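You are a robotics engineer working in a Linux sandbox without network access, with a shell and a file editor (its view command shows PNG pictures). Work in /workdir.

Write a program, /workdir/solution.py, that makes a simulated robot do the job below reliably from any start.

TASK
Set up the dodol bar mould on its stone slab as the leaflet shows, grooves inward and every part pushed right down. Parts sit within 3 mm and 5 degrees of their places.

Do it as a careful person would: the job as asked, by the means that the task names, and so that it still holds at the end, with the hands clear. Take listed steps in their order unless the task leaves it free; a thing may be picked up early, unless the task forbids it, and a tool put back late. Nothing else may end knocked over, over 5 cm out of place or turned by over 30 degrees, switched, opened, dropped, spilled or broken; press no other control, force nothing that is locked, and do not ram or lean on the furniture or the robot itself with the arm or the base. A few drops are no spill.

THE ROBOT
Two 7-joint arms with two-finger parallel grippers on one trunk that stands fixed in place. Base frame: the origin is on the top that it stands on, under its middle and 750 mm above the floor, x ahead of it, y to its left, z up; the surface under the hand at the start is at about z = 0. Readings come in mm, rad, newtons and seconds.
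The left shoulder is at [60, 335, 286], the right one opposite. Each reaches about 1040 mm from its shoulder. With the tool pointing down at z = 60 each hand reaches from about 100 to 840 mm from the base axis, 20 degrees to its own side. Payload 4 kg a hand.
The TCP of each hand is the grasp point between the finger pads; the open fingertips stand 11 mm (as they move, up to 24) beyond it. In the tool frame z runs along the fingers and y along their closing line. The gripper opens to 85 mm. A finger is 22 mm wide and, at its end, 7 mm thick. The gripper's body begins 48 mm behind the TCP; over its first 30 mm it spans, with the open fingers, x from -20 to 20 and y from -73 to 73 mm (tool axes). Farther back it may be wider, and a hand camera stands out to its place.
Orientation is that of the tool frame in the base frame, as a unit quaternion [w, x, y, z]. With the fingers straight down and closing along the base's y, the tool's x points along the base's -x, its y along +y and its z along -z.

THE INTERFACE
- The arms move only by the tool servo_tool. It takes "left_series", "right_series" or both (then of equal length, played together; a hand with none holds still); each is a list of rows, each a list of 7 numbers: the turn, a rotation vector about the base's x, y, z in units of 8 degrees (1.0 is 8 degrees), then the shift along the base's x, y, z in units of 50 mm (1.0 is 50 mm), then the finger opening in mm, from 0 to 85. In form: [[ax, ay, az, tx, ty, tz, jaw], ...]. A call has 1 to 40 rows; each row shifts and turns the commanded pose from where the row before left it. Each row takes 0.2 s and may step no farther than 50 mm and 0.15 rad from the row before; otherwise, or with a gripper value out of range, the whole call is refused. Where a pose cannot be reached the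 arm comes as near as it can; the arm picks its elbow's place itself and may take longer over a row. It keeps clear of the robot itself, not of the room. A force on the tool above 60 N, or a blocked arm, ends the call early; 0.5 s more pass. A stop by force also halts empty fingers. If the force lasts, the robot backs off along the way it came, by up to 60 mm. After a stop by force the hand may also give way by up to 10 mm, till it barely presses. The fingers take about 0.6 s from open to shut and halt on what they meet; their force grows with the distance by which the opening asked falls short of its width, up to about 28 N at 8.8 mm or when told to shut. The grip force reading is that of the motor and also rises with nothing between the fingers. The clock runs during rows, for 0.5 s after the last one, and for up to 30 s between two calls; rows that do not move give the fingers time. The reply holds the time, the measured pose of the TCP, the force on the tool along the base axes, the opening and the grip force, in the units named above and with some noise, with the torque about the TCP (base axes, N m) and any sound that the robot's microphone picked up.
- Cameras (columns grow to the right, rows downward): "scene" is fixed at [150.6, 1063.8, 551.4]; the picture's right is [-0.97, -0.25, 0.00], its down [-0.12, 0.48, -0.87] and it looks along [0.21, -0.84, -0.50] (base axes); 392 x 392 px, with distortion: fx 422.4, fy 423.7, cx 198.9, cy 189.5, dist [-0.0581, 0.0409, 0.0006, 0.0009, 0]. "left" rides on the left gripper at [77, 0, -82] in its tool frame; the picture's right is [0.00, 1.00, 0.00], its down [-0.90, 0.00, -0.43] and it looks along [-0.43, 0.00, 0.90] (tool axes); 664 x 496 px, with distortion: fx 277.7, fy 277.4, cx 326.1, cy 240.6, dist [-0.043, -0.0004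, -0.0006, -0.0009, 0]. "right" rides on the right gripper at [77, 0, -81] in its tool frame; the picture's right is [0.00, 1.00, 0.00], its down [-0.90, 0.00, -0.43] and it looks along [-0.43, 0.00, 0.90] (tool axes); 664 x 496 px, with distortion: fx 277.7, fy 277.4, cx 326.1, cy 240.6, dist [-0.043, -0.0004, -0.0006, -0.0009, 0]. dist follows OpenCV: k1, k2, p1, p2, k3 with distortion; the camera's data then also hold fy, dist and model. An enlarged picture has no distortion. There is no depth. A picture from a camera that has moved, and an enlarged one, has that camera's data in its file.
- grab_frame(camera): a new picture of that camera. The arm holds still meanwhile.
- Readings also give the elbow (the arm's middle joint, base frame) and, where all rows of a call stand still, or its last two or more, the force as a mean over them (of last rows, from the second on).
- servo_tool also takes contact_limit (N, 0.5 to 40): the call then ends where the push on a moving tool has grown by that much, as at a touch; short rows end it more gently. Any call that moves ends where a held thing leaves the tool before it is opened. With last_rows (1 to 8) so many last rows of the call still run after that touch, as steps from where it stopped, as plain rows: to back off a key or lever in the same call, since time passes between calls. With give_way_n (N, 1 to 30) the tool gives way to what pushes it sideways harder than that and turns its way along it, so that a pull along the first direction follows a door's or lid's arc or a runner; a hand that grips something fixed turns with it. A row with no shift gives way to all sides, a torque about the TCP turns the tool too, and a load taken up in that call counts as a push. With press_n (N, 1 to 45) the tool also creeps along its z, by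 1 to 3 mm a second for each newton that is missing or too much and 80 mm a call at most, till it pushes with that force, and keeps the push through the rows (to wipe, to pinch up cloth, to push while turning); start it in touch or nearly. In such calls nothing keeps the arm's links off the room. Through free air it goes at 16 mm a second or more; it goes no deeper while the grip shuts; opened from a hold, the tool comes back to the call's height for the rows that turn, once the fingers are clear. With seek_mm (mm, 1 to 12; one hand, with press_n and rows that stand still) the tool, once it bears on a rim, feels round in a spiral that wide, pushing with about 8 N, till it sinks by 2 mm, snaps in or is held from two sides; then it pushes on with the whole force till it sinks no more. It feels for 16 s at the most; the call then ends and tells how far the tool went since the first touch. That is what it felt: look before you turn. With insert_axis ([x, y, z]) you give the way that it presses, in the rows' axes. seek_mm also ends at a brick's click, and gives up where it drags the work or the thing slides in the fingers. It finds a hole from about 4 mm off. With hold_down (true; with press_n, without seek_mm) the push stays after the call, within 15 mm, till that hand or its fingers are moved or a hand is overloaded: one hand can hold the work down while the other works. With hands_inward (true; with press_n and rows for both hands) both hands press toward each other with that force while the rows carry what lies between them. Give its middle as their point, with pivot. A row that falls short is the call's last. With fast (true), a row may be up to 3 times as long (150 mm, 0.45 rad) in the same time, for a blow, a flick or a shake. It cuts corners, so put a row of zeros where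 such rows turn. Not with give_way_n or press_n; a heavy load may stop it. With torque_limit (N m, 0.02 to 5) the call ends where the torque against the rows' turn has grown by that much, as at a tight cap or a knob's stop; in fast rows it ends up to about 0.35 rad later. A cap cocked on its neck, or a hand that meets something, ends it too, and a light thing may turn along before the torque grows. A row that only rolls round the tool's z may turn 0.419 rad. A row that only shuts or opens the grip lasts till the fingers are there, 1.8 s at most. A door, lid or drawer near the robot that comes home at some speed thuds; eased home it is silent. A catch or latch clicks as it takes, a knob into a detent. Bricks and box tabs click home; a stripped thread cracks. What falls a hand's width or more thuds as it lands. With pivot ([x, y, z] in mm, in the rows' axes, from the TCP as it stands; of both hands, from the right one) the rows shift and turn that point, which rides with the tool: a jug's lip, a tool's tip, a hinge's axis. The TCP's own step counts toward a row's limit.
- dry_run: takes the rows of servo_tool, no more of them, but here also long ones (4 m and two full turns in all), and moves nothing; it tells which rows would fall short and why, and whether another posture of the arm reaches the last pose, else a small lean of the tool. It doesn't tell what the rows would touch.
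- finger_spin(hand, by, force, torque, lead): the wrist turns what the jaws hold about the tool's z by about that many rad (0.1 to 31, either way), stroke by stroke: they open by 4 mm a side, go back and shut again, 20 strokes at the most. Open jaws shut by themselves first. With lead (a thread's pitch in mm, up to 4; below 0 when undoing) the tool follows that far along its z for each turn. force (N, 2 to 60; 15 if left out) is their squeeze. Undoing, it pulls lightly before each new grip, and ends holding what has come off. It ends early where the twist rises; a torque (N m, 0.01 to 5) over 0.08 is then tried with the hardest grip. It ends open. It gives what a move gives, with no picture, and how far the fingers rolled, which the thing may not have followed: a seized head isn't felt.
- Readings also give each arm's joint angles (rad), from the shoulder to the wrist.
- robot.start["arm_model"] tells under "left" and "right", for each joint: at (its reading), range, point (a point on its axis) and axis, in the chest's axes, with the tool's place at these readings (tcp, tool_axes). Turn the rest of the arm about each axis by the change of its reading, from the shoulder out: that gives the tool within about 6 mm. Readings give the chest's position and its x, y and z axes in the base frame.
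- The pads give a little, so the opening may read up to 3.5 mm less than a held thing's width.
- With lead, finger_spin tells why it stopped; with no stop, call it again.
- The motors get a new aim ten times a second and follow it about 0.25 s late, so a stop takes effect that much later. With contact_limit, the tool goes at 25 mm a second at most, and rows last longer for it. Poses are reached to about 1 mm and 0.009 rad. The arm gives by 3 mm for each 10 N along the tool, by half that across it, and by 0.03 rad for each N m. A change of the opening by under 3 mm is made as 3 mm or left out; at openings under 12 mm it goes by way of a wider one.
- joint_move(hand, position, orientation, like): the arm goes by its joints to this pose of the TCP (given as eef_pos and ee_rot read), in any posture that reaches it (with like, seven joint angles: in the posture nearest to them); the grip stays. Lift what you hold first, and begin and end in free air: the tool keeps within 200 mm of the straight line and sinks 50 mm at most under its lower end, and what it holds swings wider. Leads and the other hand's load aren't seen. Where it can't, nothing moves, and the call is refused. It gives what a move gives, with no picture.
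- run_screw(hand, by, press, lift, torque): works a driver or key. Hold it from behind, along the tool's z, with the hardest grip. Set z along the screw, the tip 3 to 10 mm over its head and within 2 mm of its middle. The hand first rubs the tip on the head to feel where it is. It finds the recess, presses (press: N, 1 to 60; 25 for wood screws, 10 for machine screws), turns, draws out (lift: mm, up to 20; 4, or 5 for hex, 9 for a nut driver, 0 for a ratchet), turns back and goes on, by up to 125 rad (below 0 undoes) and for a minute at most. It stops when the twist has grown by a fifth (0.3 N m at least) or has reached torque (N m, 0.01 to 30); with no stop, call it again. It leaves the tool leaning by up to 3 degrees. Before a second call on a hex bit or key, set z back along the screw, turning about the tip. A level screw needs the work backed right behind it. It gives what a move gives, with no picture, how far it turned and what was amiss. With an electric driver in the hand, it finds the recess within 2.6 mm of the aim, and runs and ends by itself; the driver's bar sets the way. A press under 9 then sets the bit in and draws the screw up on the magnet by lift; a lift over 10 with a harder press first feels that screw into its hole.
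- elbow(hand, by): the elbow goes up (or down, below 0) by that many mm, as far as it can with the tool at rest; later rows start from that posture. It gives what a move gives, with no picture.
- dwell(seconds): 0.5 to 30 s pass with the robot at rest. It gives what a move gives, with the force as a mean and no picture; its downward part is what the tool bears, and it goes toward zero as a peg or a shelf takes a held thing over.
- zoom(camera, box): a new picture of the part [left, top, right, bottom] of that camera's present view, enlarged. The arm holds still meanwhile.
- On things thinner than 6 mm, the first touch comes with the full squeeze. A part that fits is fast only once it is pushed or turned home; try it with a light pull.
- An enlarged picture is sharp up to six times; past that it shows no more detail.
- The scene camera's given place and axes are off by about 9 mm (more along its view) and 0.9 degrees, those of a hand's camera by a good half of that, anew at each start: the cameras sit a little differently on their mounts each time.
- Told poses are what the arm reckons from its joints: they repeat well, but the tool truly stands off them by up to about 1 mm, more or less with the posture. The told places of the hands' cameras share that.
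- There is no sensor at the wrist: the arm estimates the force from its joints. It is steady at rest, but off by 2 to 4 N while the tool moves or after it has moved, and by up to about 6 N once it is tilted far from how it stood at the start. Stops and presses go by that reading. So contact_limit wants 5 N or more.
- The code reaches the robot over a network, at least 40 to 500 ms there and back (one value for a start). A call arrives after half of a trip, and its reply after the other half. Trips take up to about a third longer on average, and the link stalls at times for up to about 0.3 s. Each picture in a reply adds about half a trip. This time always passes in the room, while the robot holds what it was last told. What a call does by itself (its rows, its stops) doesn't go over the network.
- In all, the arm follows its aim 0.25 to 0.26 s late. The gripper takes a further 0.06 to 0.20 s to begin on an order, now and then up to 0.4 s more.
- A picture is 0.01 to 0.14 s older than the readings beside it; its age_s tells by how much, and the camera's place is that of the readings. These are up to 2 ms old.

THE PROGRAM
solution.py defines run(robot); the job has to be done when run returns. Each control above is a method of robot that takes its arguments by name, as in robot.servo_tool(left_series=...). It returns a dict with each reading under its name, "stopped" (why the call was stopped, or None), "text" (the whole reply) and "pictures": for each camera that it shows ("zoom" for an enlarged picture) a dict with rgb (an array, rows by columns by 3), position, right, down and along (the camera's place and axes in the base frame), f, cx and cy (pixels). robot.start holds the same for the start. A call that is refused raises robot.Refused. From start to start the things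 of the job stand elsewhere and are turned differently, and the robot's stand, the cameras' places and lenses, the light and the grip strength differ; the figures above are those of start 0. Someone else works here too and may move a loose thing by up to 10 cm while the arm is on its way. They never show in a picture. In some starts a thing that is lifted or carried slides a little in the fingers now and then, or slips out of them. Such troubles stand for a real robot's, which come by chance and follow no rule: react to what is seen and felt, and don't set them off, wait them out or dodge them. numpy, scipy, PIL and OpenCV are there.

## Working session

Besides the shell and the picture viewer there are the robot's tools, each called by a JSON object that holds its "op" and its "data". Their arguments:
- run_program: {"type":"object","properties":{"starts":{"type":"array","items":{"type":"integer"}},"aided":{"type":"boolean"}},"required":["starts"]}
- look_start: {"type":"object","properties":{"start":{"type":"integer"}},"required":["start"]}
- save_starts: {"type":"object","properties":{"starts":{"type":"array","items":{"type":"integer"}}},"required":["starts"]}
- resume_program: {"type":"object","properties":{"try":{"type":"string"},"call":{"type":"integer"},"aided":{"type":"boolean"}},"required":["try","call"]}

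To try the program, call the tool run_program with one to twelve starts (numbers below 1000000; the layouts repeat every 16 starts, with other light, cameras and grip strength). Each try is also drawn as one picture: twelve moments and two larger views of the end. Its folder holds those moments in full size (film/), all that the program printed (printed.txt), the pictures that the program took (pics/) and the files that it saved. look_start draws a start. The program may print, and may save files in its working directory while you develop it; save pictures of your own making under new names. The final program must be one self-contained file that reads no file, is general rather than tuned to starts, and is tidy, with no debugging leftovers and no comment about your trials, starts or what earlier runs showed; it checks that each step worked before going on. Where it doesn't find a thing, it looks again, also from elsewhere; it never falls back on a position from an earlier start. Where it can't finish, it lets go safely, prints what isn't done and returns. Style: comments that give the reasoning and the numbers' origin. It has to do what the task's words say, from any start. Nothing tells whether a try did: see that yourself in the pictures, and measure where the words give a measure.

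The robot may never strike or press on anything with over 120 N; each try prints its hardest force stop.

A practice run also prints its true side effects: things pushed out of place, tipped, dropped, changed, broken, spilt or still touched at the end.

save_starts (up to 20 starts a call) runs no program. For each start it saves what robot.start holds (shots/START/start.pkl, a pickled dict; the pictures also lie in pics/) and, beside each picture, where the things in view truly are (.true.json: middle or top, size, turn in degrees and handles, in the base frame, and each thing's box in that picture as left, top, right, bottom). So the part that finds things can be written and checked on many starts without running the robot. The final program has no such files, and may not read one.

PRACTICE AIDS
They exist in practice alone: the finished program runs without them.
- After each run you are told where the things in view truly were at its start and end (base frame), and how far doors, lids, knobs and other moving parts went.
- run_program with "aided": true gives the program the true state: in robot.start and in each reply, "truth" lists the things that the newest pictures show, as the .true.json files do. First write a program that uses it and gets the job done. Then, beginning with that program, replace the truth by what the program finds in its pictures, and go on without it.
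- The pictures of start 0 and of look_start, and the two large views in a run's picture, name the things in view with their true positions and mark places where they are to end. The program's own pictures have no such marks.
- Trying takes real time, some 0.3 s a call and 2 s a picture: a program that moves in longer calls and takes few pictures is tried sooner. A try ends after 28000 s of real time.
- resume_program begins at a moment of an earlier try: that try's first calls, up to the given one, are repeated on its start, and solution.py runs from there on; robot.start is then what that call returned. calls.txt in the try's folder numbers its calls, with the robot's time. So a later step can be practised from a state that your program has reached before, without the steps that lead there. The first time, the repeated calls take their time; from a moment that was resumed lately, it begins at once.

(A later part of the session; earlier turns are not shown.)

View /workdir/tmp/m0.png

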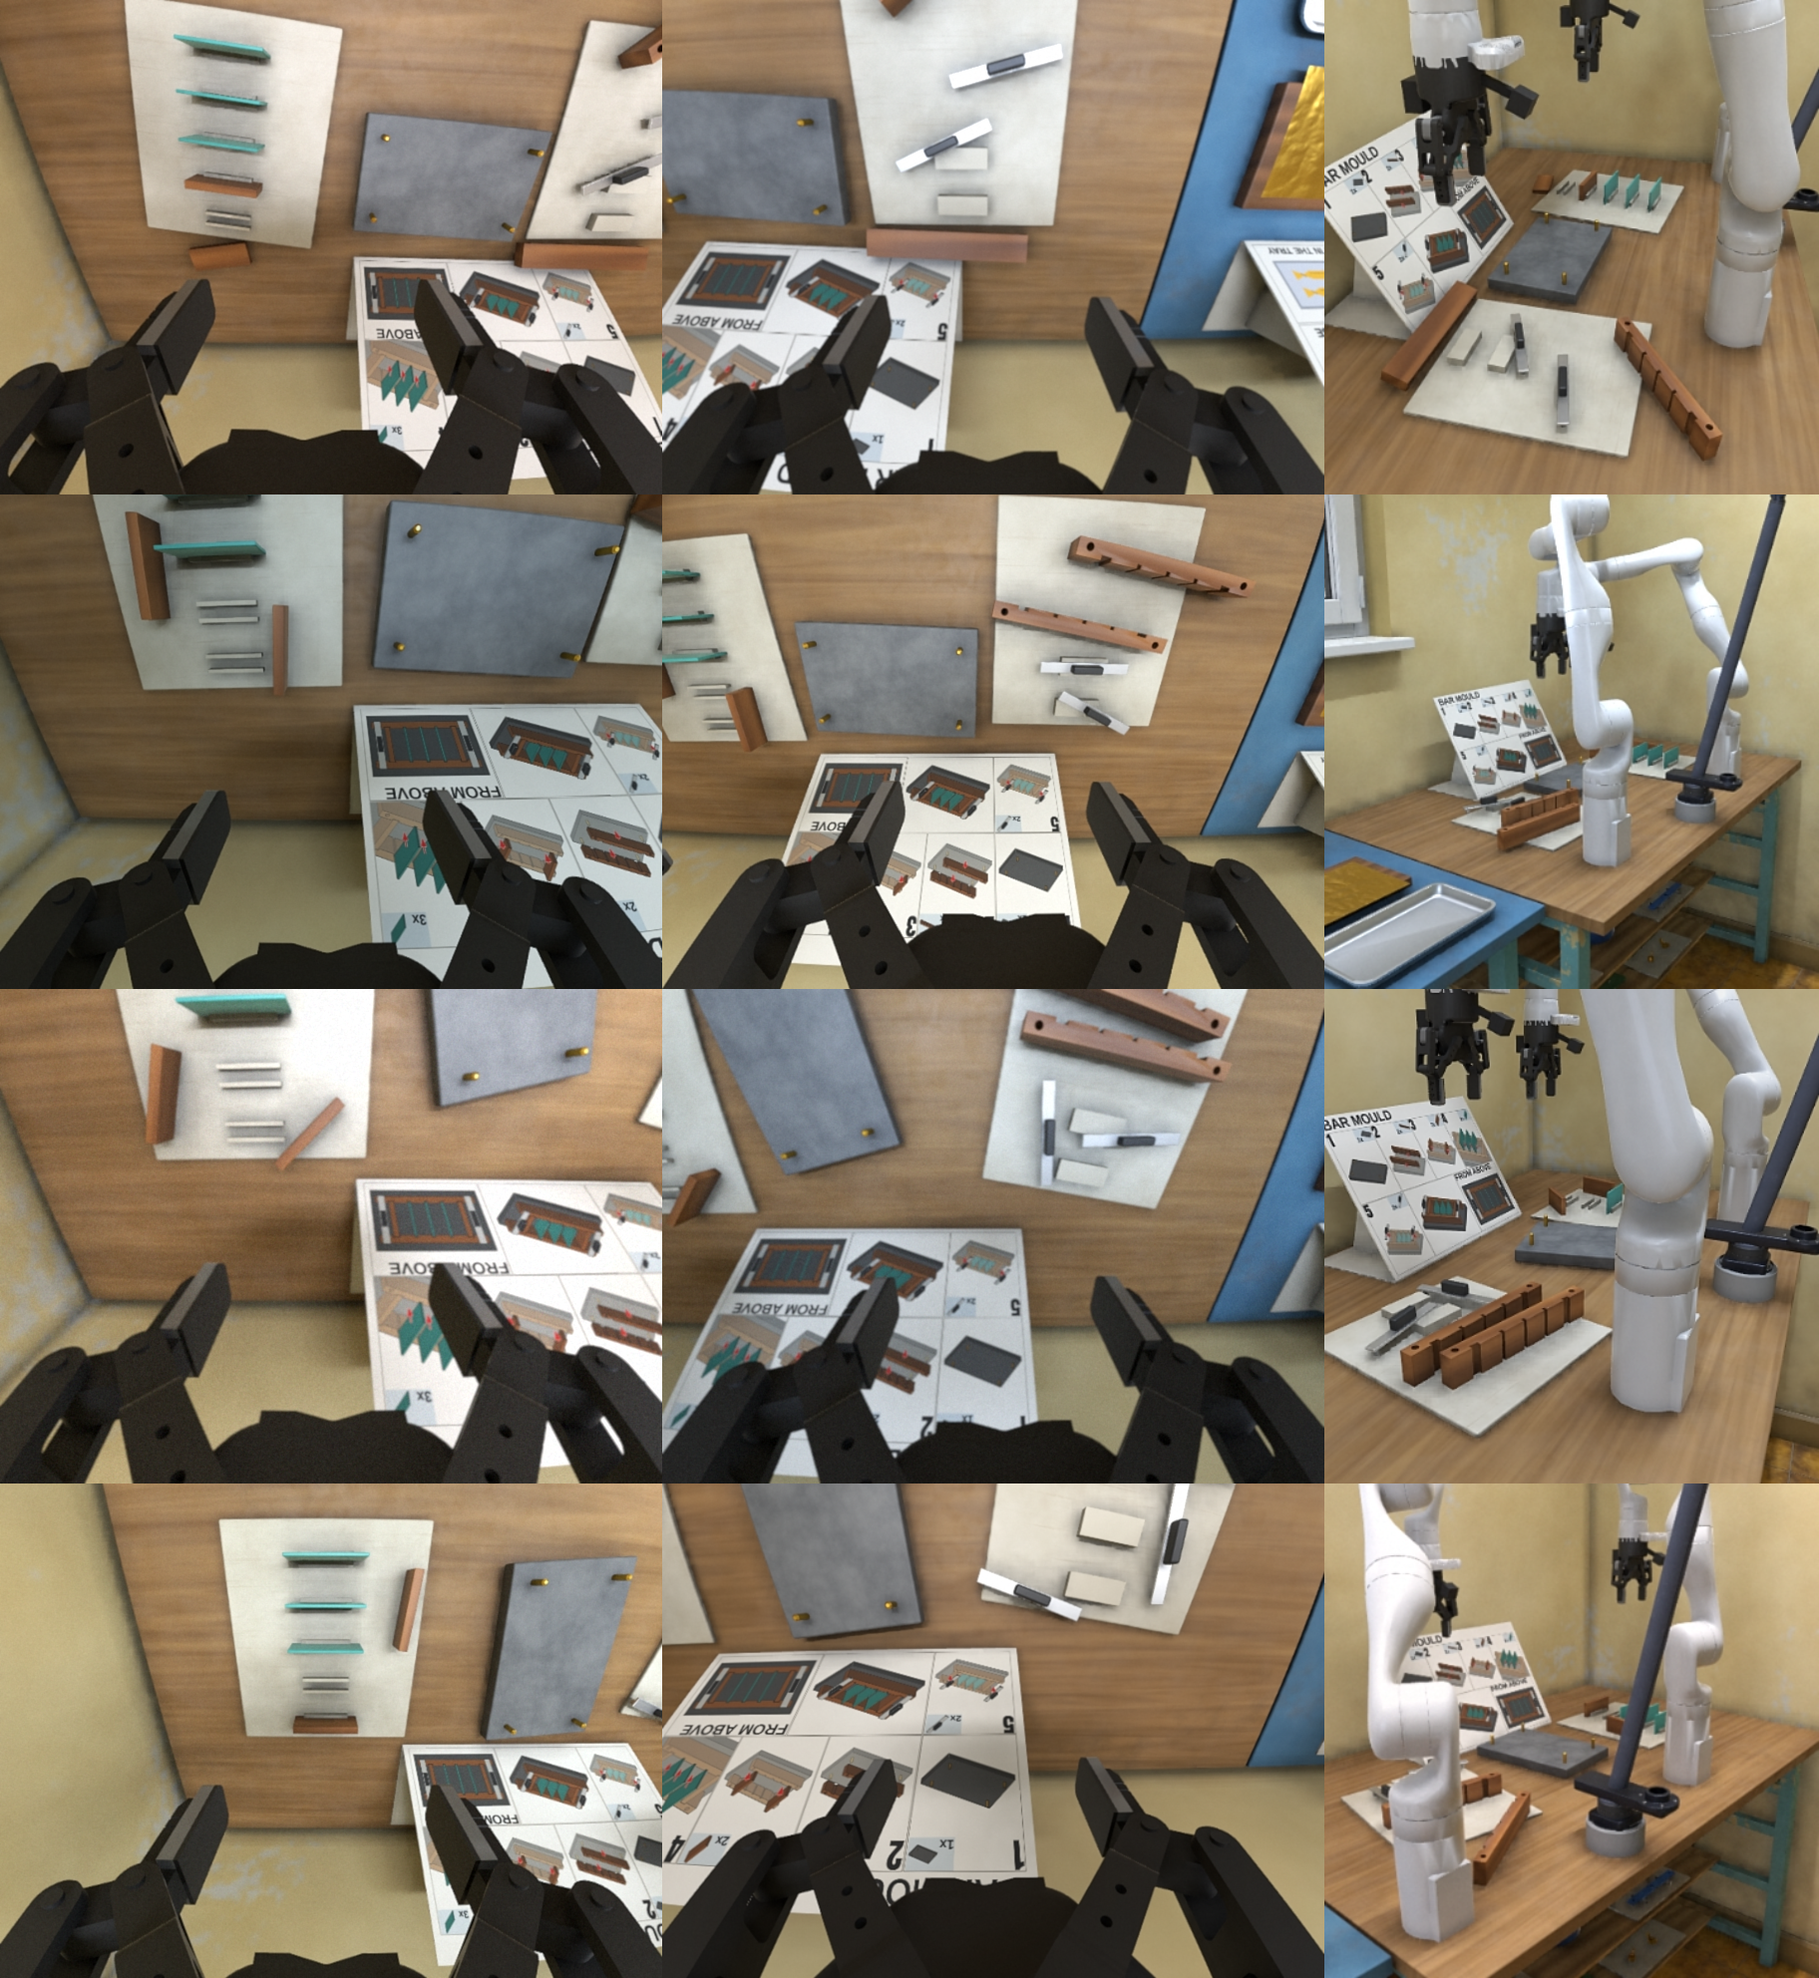

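{"op": "look_start", "data": {"start": 14}}

```text
t: 0.0
left_eef_pos: [438.1, 140.4, 282.4]
left_ee_rot: [0.0, -0.001, 1.0, 0.0]
left_contact_force: [0.0, 0.0, 0.0]
left_wrist_torque: [0.0, 0.0, 0.0]
left_gripper_width: 85.2
left_finger_force: 0.1
left_joint angles: [0.017, 0.367, -0.628, 1.566, 0.22, 1.283, 2.464]
left_elbow: [207.1, 334.0, 680.0]
right_eef_pos: [500.9, -209.6, 291.0]
right_ee_rot: [-0.001, -0.001, 1.0, 0.0]
right_contact_force: [0.0, 0.0, 0.0]
right_wrist_torque: [0.0, 0.0, 0.0]
right_gripper_width: 85.2
right_finger_force: 0.0
right_joint angles: [-0.314, 0.538, -0.96, 1.426, 0.438, 1.405, 2.492]
right_elbow: [257.9, -402.8, 649.9]
chest position: [0.1, 0.0, 285.9]
chest axes: [[1.0, 0.0004, 0.0], [-0.0004, 1.0, 0.0], [0.0, 0.0, 1.0]]
pictures: runs/002_start14/pics/000_scene.png, runs/002_start14/pics/000_right.png, runs/002_start14/pics/000_left.png
```

View /workdir/tmp/m2.png

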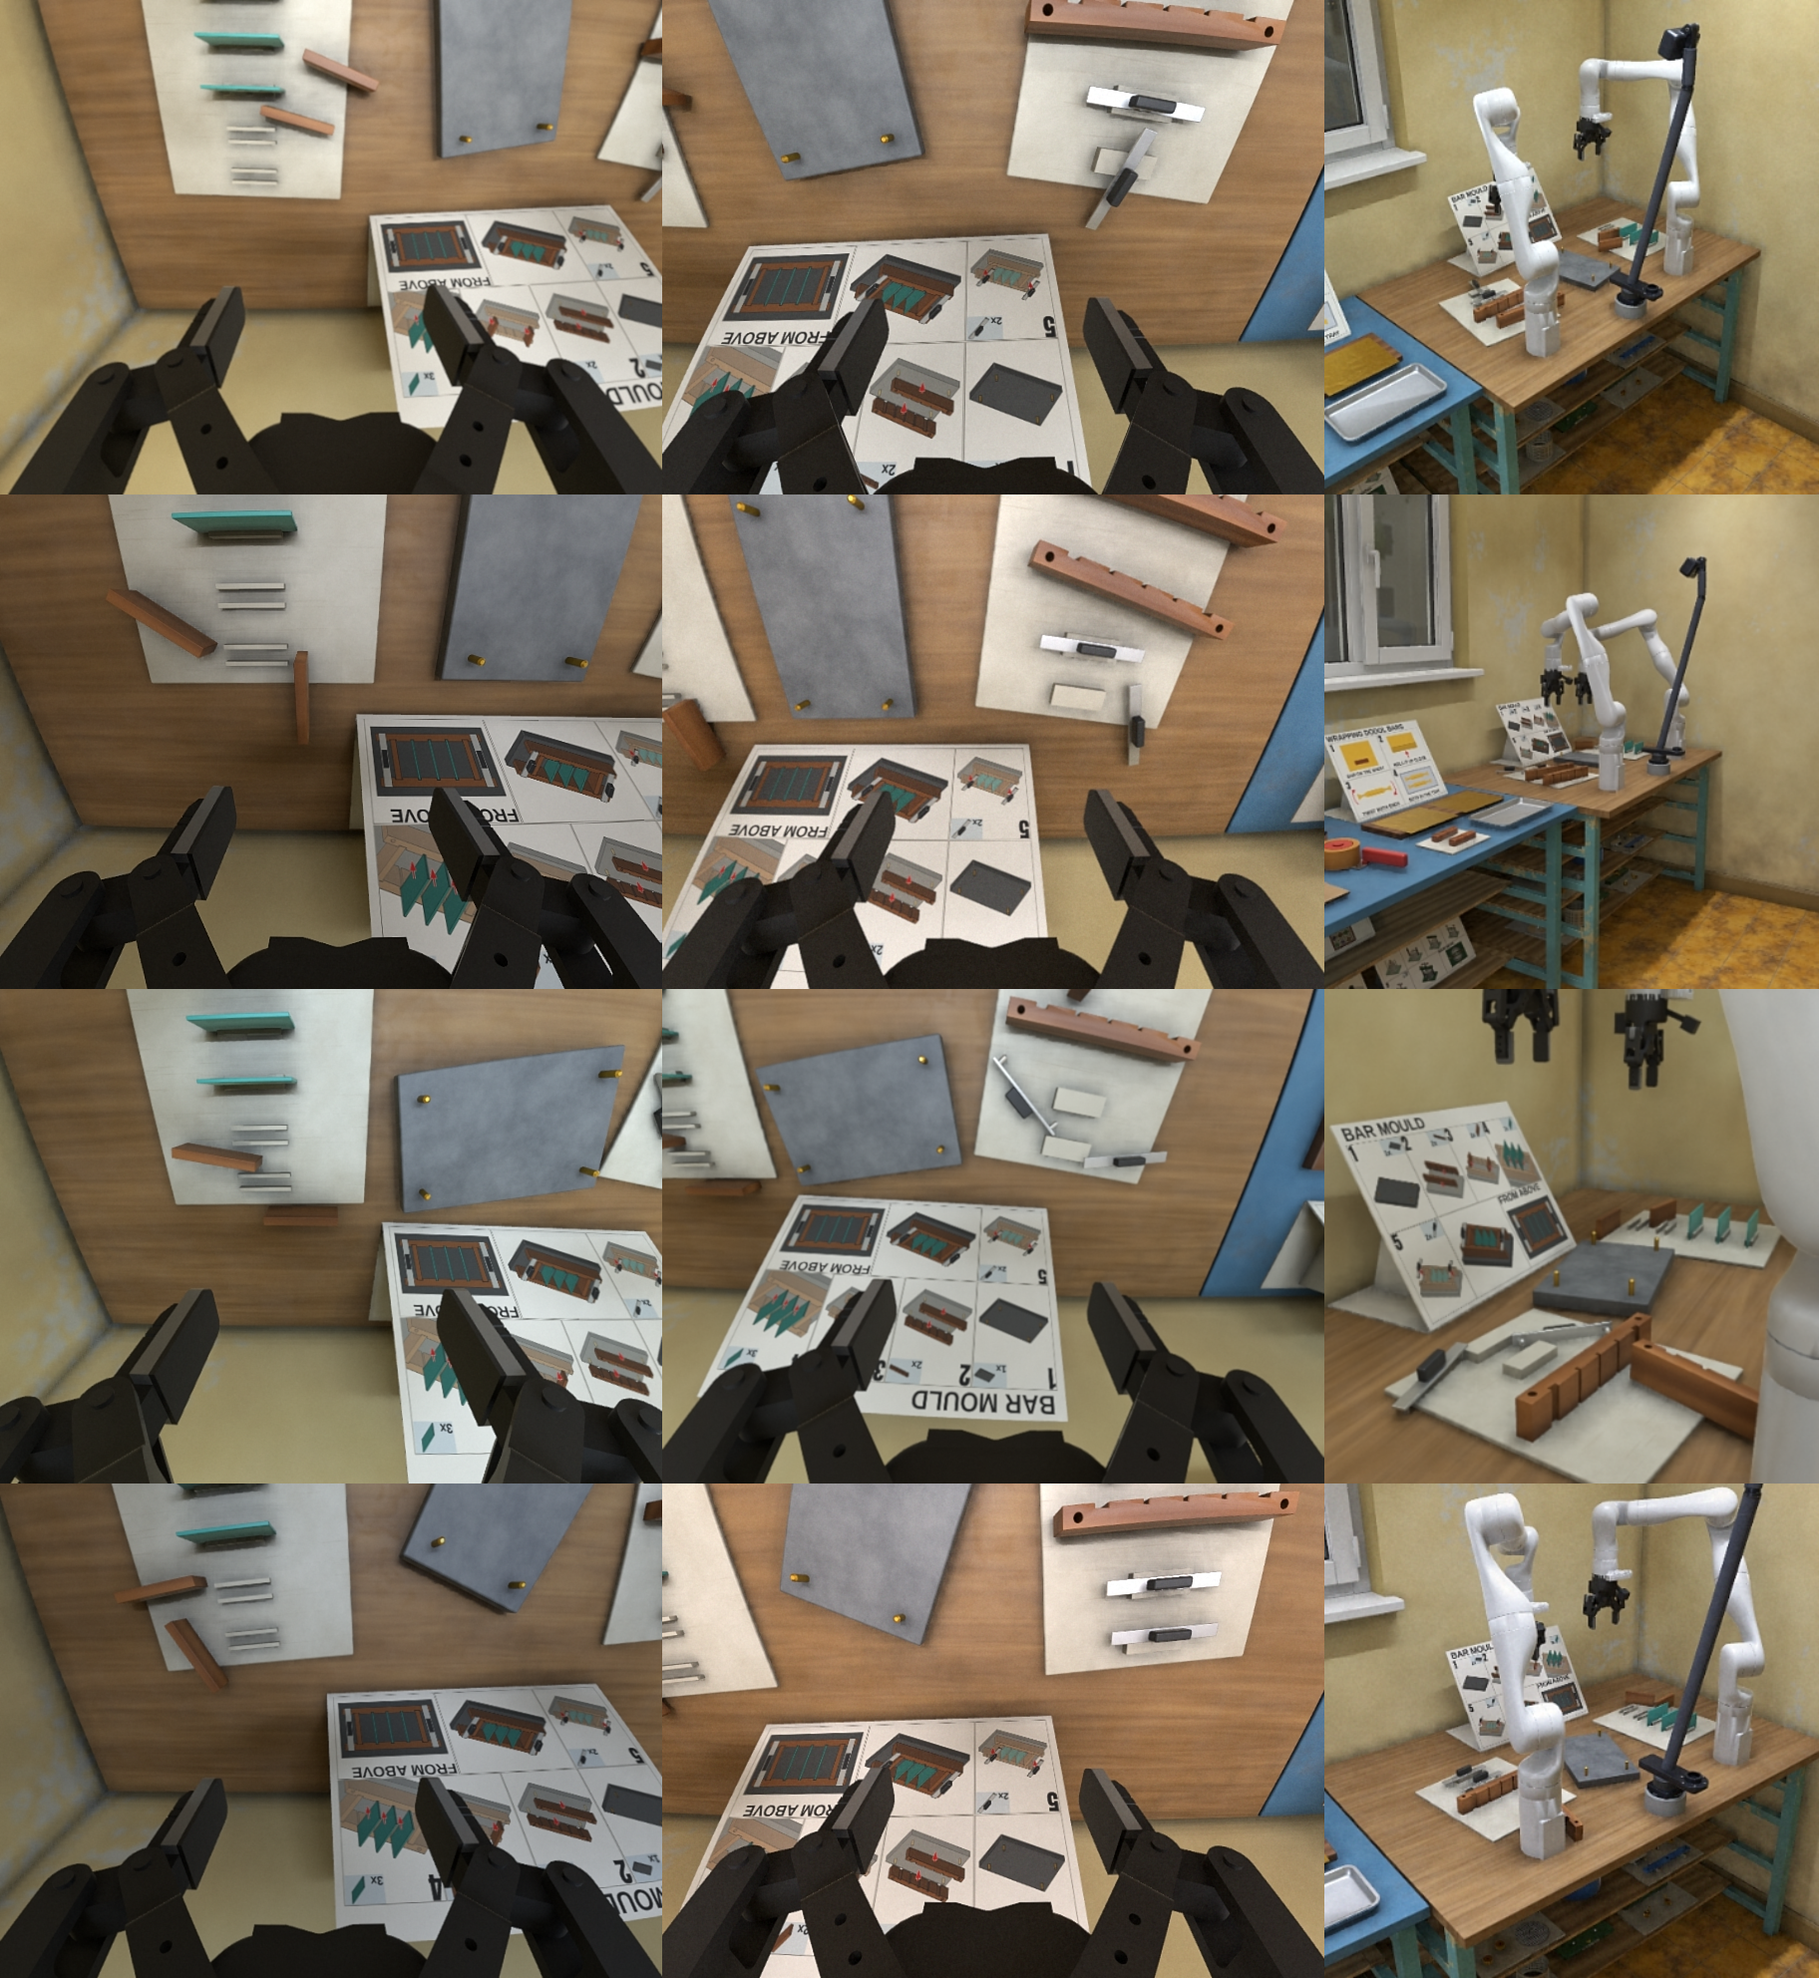

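View /workdir/runs/002_start14/pics/000_left.png

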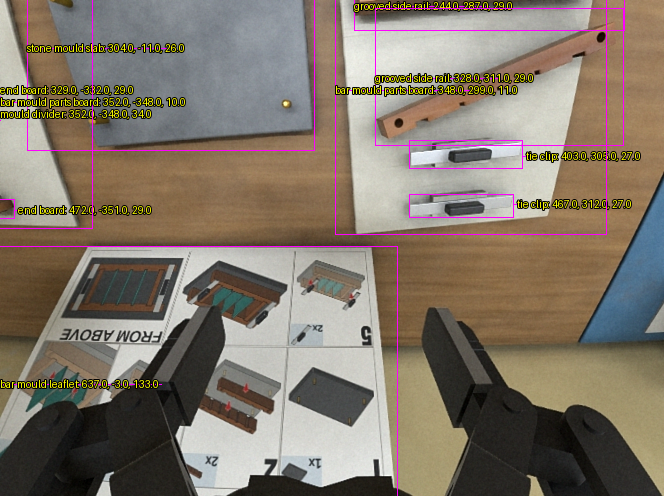

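```bash
cd /workdir && cat > solution.py <<'EOF'
import numpy as np, pickle
from scipy.spatial.transform import Rotation as Rot
def quatR(q): return Rot.from_quat([q[1],q[2],q[3],q[0]]).as_matrix()
def down(yaw,pitch=0):
    R0=np.array([[-1,0,0],[0,1,0],[0,0,-1.]])
    return Rot.from_euler('z',yaw,degrees=True).as_matrix()@Rot.from_euler('y',pitch,degrees=True).as_matrix()@R0
def run(robot):
    st={'r':robot.start}
    def go(h,p,R,jaw=85):
        r=st['r']; p0=np.array(r[h+'_eef_pos']); R0=quatR(r[h+'_ee_rot'])
        rv=Rot.from_matrix(R@R0.T).as_rotvec(); d=np.array(p)-p0
        n=int(max(1,np.ceil(np.linalg.norm(d)/40),np.ceil(np.linalg.norm(rv)/.13)))
        row=list(np.degrees(rv)/8/n)+list(d/50/n)+[jaw]
        st['r']=robot.servo_tool(**{h+'_series':[row]*n})
        print(st['r']['text']); print(list(st['r']['pictures']))
    r=robot.zoom(camera='left',box=[40,230,400,496]); print(r['text'])
    go('left',[400,0,300],down(0,-35))
    r=robot.grab_frame(camera='left'); print(r['text'])
    for b in ([170,60,330,180],[330,60,490,180],[170,160,330,280],[330,160,490,280]):
        robot.zoom(camera='left',box=b)
    go('left',[380,0,300],down(0,-55))
    r=robot.grab_frame(camera='left')
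    for b in ([170,0,330,120],[330,0,490,120],[170,110,330,230],[330,110,490,230]):
        robot.zoom(camera='left',box=b)
    go('left',[400,300,200],down(0))
    go('left',[440,305,110],down(0))
    robot.grab_frame(camera='left')
    robot.zoom(camera='left',box=[166,40,486,280])
    go('left',[340,305,130],down(0))
    robot.grab_frame(camera='left')
    go('left',[270,290,130],down(0))
    robot.grab_frame(camera='left')
    go('left',[300,290,130],down(0,-30))
    robot.grab_frame(camera='left')
    robot.zoom(camera='left',box=[166,40,486,280])
    go('left',[300,290,200],down(0))
    go('left',[320,0,200],down(0))
    robot.grab_frame(camera='left')
    go('right',[400,-350,150],down(0))
    robot.grab_frame(camera='right')
    robot.zoom(camera='right',box=[166,40,486,280])
    print(robot.dry_run(left_series=[[0,0,0,-4,4,-2,85]]))
EOF
```

```text
(no output)
```

{"op": "run_program", "data": {"starts": [14], "aided": true}}

```text
start 14: the program ran to its end; ended at 24 s after 31 calls; force stops 0; side effects: none; picture: runs/003_start14/film.png
truly, at the start (base frame, mm): stone mould slab middle [304.0, -11.0, 26.0], turned 94.0 degrees; grooved side rail middle [244.0, 287.0, 29.0], turned -83.0 degrees; grooved side rail middle [328.0, 311.0, 29.0], turned 114.0 degrees; end board middle [329.0, -332.0, 29.0], turned -92.0 degrees; end board middle [472.0, -351.0, 29.0], turned -91.0 degrees; mould divider middle [242.0, -345.0, 34.0], turned -91.0 degrees; mould divider middle [297.0, -347.0, 34.0], turned -91.0 degrees; mould divider middle [352.0, -348.0, 34.0], turned -91.0 degrees; tie clip middle [403.0, 305.0, 27.0], turned -83.0 degrees; tie clip middle [467.0, 312.0, 27.0], turned -83.0 degrees; bar mould leaflet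 middle [637.0, -3.0, 133.0], turned -90.0 degrees; bar mould parts board middle [348.0, 299.0, 11.0], turned -83.0 degrees; bar mould parts board middle [352.0, -348.0, 10.0], turned -91.0 degrees
truly, at the end (base frame, mm): stone mould slab middle [304.0, -11.0, 26.0], turned 94.0 degrees; grooved side rail middle [244.0, 287.0, 29.0], turned -83.0 degrees; grooved side rail middle [328.0, 311.0, 29.0], turned 114.0 degrees; end board middle [329.0, -332.0, 29.0], turned -92.0 degrees; end board middle [472.0, -351.0, 29.0], turned -91.0 degrees; mould divider middle [242.0, -345.0, 34.0], turned -91.0 degrees; mould divider middle [297.0, -347.0, 34.0], turned -91.0 degrees; mould divider middle [352.0, -348.0, 34.0], turned -91.0 degrees; tie clip middle [403.0, 305.0, 27.0], turned -83.0 degrees; tie clip middle [467.0, 312.0, 27.0], turned -83.0 degrees; bar mould parts board middle [352.0, -348.0, 10.0], turned -91.0 degrees; bar mould leaflet middle [637.0, -3.0, 133.0], turned -90.0 degrees; bar mould parts board middle [348.0, 299.0, 11.0], turned -83.0 degrees
 -1.222]
chest position: [0.1, 0.0, 285.9]
chest axes: [[1.0, -0.0001, 0.0], [0.0001, 1.0, 0.0], [0.0, 0.0, 1.0]]
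[]
{'stopped': None, 'text': 'left hand would fall short: row 1 (row 1: joint 4 at its end (1 is at the shoulder); short by 50.0 mm and 0.0 rad; no clear posture reaches the last pose from here; it does with the tool turned by [0.192, 0.192, 0.0] rad about the base axes)', 'left hand would fall short': 'row 1 (row 1: joint 4 at its end (1 is at the shoulder); short by 50.0 mm and 0.0 rad; no clear posture reaches the last pose from here; it does with the tool turned by [0.192, 0.192, 0.0] rad about the base axes)', 'truth': [{'name': 'stone mould slab', 'centre': [304.0, -11.0, 26.0], 'size': [260.0, 170.0, 51.0], 'yaw': 94.0, 'tilt': 0, 'foot_top_z': [0.0, 51.0]}, {'name': 'grooved side rail', 'centre': [244.0, 287.0, 29.0], 'size': [240.0, 20.0, 42.0], 'yaw': -83.0, 'tilt': 0, 'foot_top_z': [8.0, 50.0]}, {'name': 'grooved side rail', 'centre': [328.0, 311.0, 29.0], 'size': [240.0, 20.0, 42.0], 'yaw': 114.0, 'tilt': 0, 'foot_top_z': [8.0, 50.0]}, {'name': 'end board', 'centre': [329.0, -332.0, 29.0], 'size': [99.0, 12.0, 42.0], 'yaw': -92.0, 'tilt': 0, 'foot_top_z': [8.0, 50.0]}, {'name': 'end board', 'centre': [472.0, -351.0, 29.0], 'size': [99.0, 12.0, 42.0], 'yaw': -91.0, 'tilt': 0, 'foot_top_z': [8.0, 50.0]}, {'name': 'mould divider', 'centre': [242.0, -345.0, 34.0], 'size': [99.0, 4.0, 52.0], 'yaw': -91.0, 'tilt': 0, 'foot_top_z': [8.0, 60.0]}, {'name': 'mould divider', 'centre': [297.0, -347.0, 34.0], 'size': [99.0, 4.0, 52.0], 'yaw': -91.0, 'tilt': 0, 'foot_top_z': [8.0, 60.0]}, {'name': 'mould divider', 'centre': [352.0, -348.0, 34.0], 'size': [99.0, 4.0, 52.0], 'yaw': -91.0, 'tilt': 0, 'foot_top_z': [8.0, 60.0]}, {'name': 'tie clip', 'centre': [403.0, 305.0, 27.0], 'size': [132.0, 16.0, 34.0], 'yaw': -83.0, 'tilt': 0, 'foot_top_z': [10.0, 44.0]}, {'name': 'tie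 clip', 'centre': [467.0, 312.0, 27.0], 'size': [132.0, 16.0, 34.0], 'yaw': -83.0, 'tilt': 0, 'foot_top_z': [10.0, 44.0]}, {'name': 'bar mould parts board', 'centre': [352.0, -348.0, 10.0], 'size': [270.0, 310.0, 19.0], 'yaw': -91.0, 'tilt': 0, 'foot_top_z': [0.0, 19.0]}, {'name': 'bar mould leaflet', 'centre': [637.0, -3.0, 133.0], 'size': [420.0, 193.0, 265.0], 'yaw': -90.0, 'tilt': 0, 'foot_top_z': [0.0, 265.0]}, {'name': 'bar mould parts board', 'centre': [348.0, 299.0, 11.0], 'size': [270.0, 310.0, 22.0], 'yaw': -83.0, 'tilt': 0, 'foot_top_z': [0.0, 22.0]}], 'pictures': {}}
```

```bash
cd /workdir && ls runs/003_start14 runs/003_start14/pics; cat runs/003_start14/calls.txt; head -60 runs/003_start14/printed.txt
```

```text
runs/003_start14:
calls.txt
film
film.png
pics
printed.txt
solution.py

runs/003_start14/pics:
000_left.json
000_left.png
000_right.json
000_right.png
000_scene.json
000_scene.png
001_zoom.json
001_zoom.png
003_left.json
003_left.png
004_zoom.json
004_zoom.png
005_zoom.json
005_zoom.png
006_zoom.json
006_zoom.png
007_zoom.json
007_zoom.png
009_left.json
009_left.png
011_zoom.json
011_zoom.png
012_zoom.json
012_zoom.png
013_zoom.json
013_zoom.png
014_zoom.json
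014_zoom.png
018_left.json
018_left.png
019_zoom.json
019_zoom.png
021_left.json
021_left.png
023_left.json
023_left.png
026_left.json
026_left.png
027_zoom.json
027_zoom.png
030_left.json
030_left.png
033_right.json
033_right.png
034_zoom.json
034_zoom.png
1 0.1 s zoom
2 2.0 s servo_tool
3 2.2 s grab_frame
4 2.5 s zoom
5 2.8 s zoom
6 3.1 s zoom
7 3.5 s zoom
8 5.0 s servo_tool
9 5.2 s grab_frame
10 5.5 s zoom
11 5.8 s zoom
12 6.1 s zoom
13 6.4 s zoom
14 9.6 s servo_tool
15 11.0 s servo_tool
16 11.2 s grab_frame
17 11.5 s zoom
18 12.9 s servo_tool
19 13.1 s grab_frame
20 14.4 s servo_tool
21 14.6 s grab_frame
22 16.1 s servo_tool
23 16.3 s grab_frame
24 16.6 s zoom
25 17.9 s servo_tool
26 20.4 s servo_tool
27 20.6 s grab_frame
28 22.7 s servo_tool
29 22.9 s grab_frame
30 23.2 s zoom
31 23.5 s dry_run
1.68 times; it has an f, cx and cy of its own
t: 2.0
left_eef_pos: [400.4, -0.4, 299.3]
left_ee_rot: [0.3, 0.0, 0.954, 0.001]
left_contact_force: [-2.0, 0.3, -0.6]
left_wrist_torque: [0.0, -0.26, -0.08]
left_gripper_width: 85.2
left_finger_force: 0.2
left_joint angles: [0.841, 0.234, -0.328, 1.822, 0.78, 0.983, 1.578]
left_elbow: [128.1, 263.0, 696.0]
right_eef_pos: [500.9, -209.6, 290.7]
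right_ee_rot: [-0.001, -0.001, 1.0, 0.0]
right_contact_force: [0.3, 0.2, -0.2]
right_wrist_torque: [-0.03, 0.06, 0.02]
right_gripper_width: 85.2
right_finger_force: 0.1
right_joint angles: [-0.312, 0.538, -0.96, 1.424, 0.438, 1.407, 2.492]
right_elbow: [257.9, -402.8, 649.9]
left joints allow a turn about the tool's z of: [1.571, -4.712]
chest position: [0.1, 0.0, 285.9]
chest axes: [[1.0, 0.0, 0.0], [0.0, 1.0, 0.0], [0.0, 0.0, 1.0]]
[]
taken
t: 5.0
left_eef_pos: [380.2, -0.2, 300.4]
left_ee_rot: [0.461, -0.001, 0.887, -0.001]
left_contact_force: [-2.9, -0.7, -0.8]
left_wrist_torque: [0.22, -0.21, -0.05]
left_gripper_width: 85.2
left_finger_force: 0.0
left_joint angles: [1.297, 0.26, -0.086, 2.061, 1.215, 1.054, 0.976]
left_elbow: [94.0, 227.9, 693.0]
right_eef_pos: [500.9, -209.6, 290.8]
right_ee_rot: [-0.001, -0.001, 1.0, 0.0]
right_contact_force: [0.1, 0.1, -0.1]
right_wrist_torque: [-0.03, 0.03, 0.02]
right_gripper_width: 85.2
right_finger_force: 0.0
right_joint angles: [-0.314, 0.538, -0.96, 1.424, 0.438, 1.407, 2.492]
right_elbow: [257.9, -402.8, 649.9]
left joints allow a turn about the tool's z of: [2.094, -4.014]
chest position: [0.1, 0.0, 285.9]
chest axes: [[1.0, 0.0, 0.0], [0.0, 1.0, 0.0], [0.0, 0.0, 1.0]]
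[]
t: 9.6
left_eef_pos: [399.6, 300.4, 200.8]
left_ee_rot: [0.002, 0.003, 1.0, -0.003]
left_contact_force: [-0.7, -0.4, 0.8]
left_wrist_torque: [0.13, -0.14, 0.01]
left_gripper_width: 85.2
left_finger_force: 0.0
left_joint angles: [0.035, 0.211, -0.052, 1.998, 0.009, 0.93, 3.058]
left_elbow: [148.0, 332.1, 696.9]
right_eef_pos: [500.9, -209.6, 291.1]
right_ee_rot: [0.0, -0.001, 1.0, 0.0]
right_contact_force: [0.2, 0.1, 0.0]
right_wrist_torque: [-0.02, 0.04, 0.02]
right_gripper_width: 85.2
right_finger_force: 0.0
right_joint angles: [-0.314, 0.536, -0.96, 1.426, 0.438, 1.405, 2.492]
```

```bash
cd /workdir && cat > tmp/mont.py <<'EOF'
import sys,cv2,numpy as np
def mont(files,out,cols=2,rot=False,scale=1.0):
    ims=[cv2.imread(f) if isinstance(f,str) else f for f in files]
    if rot: ims=[i[::-1,::-1] for i in ims]
    H=max(i.shape[0] for i in ims);W=max(i.shape[1] for i in ims)
    ims=[cv2.copyMakeBorder(i,0,H-i.shape[0],0,W-i.shape[1],cv2.BORDER_CONSTANT) for i in ims]
    while len(ims)%cols: ims.append(np.zeros_like(ims[0]))
    m=np.vstack([np.hstack(ims[i:i+cols]) for i in range(0,len(ims),cols)])
    if scale!=1: m=cv2.resize(m,None,fx=scale,fy=scale,interpolation=cv2.INTER_AREA)
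    cv2.imwrite(out,m)
if __name__=='__main__':
    a=sys.argv[1:]
    mont(a[3:],a[0],int(a[1]),a[2]=='1')
EOF
P=runs/003_start14/pics; python3 tmp/mont.py tmp/a.png 2 1 $P/007_zoom.png $P/006_zoom.png $P/005_zoom.png $P/004_zoom.png $P/003_left.png $P/009_left.png; cat $P/004_zoom.json
```

```text
{"position": [290.6, -0.5, 322.1], "right": [0.0006, 1.0, -0.0005], "down": [0.4935, 0.0001, 0.8698], "along": [0.8698, -0.0007, -0.4935], "f": 1098.3, "cx": 642.4, "cy": 738.2, "age_s": 0.109}
```

View /workdir/tmp/a.png

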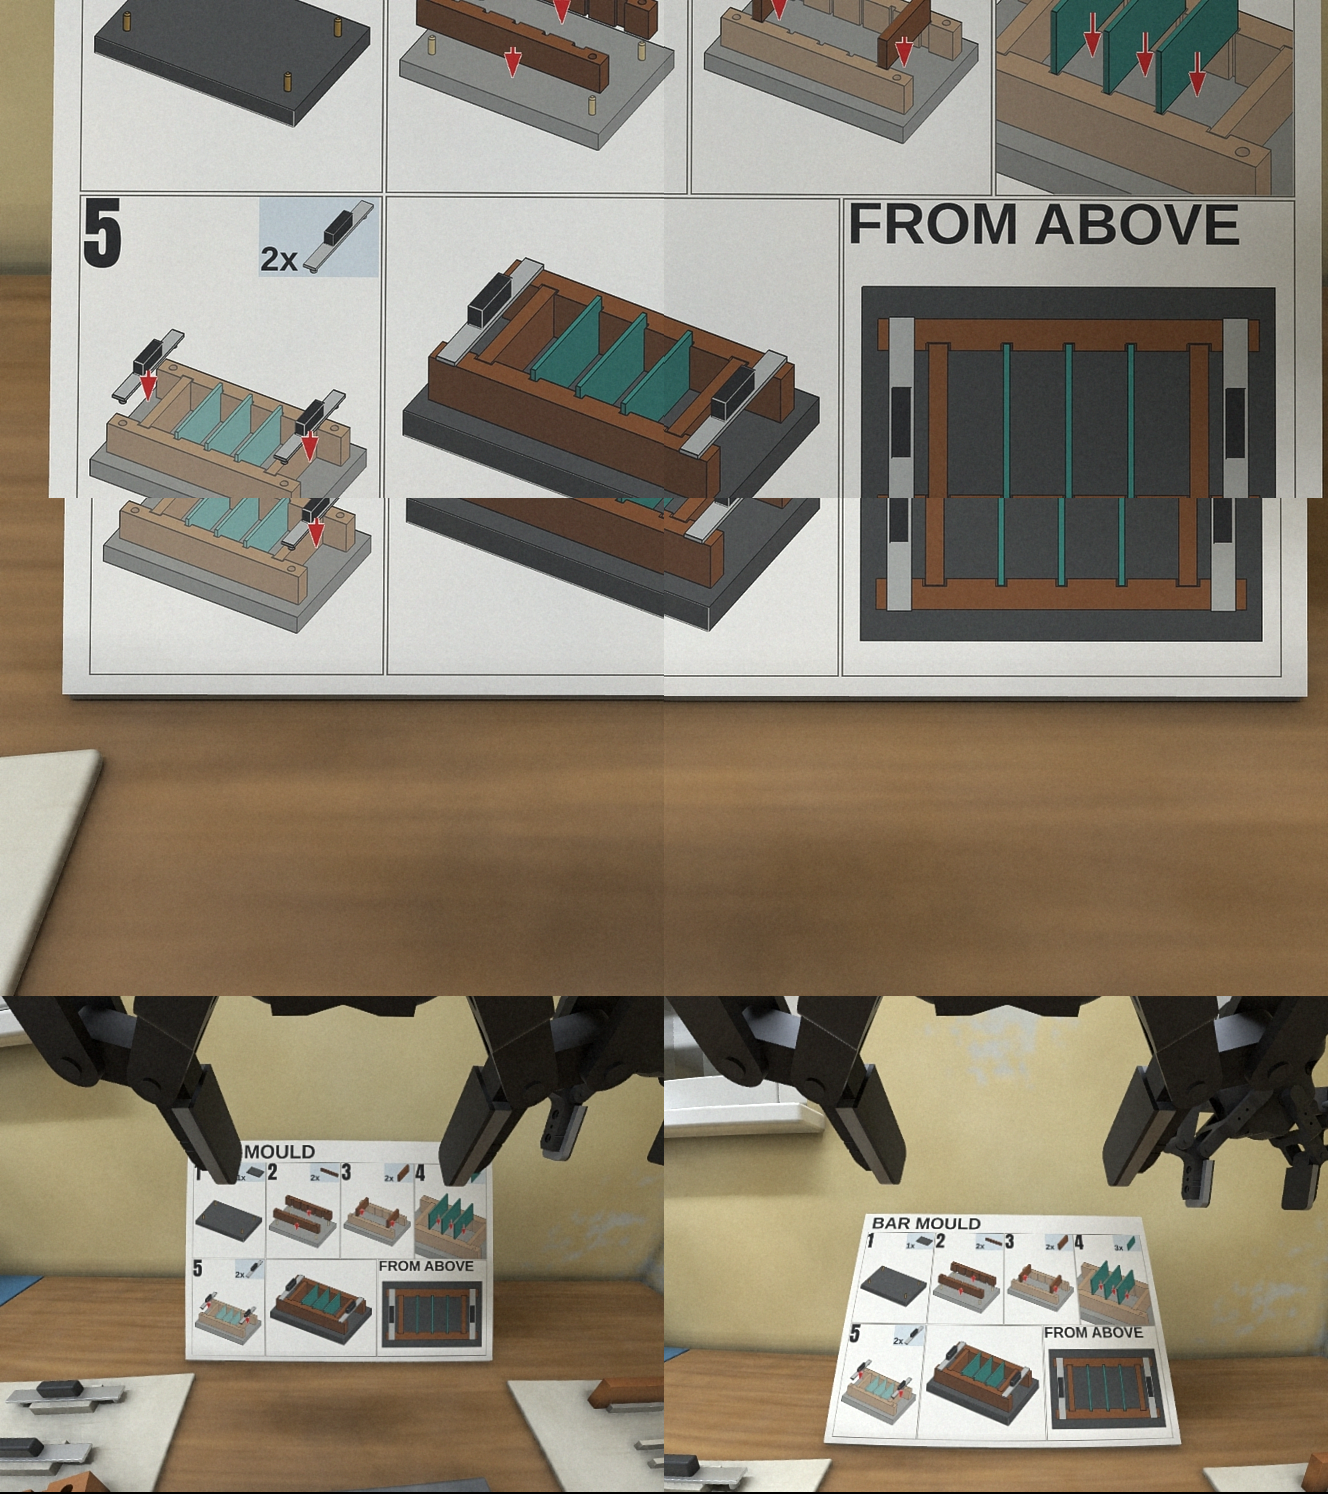

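```bash
cd /workdir && P=runs/003_start14/pics; python3 tmp/mont.py tmp/a.png 2 1 $P/014_zoom.png $P/013_zoom.png $P/012_zoom.png $P/011_zoom.png;  python3 tmp/mont.py tmp/b.png 2 1 $P/018_left.png $P/019_zoom.png $P/023_left.png $P/027_zoom.png $P/030_left.png $P/034_zoom.png
```

```text
(no output)
```

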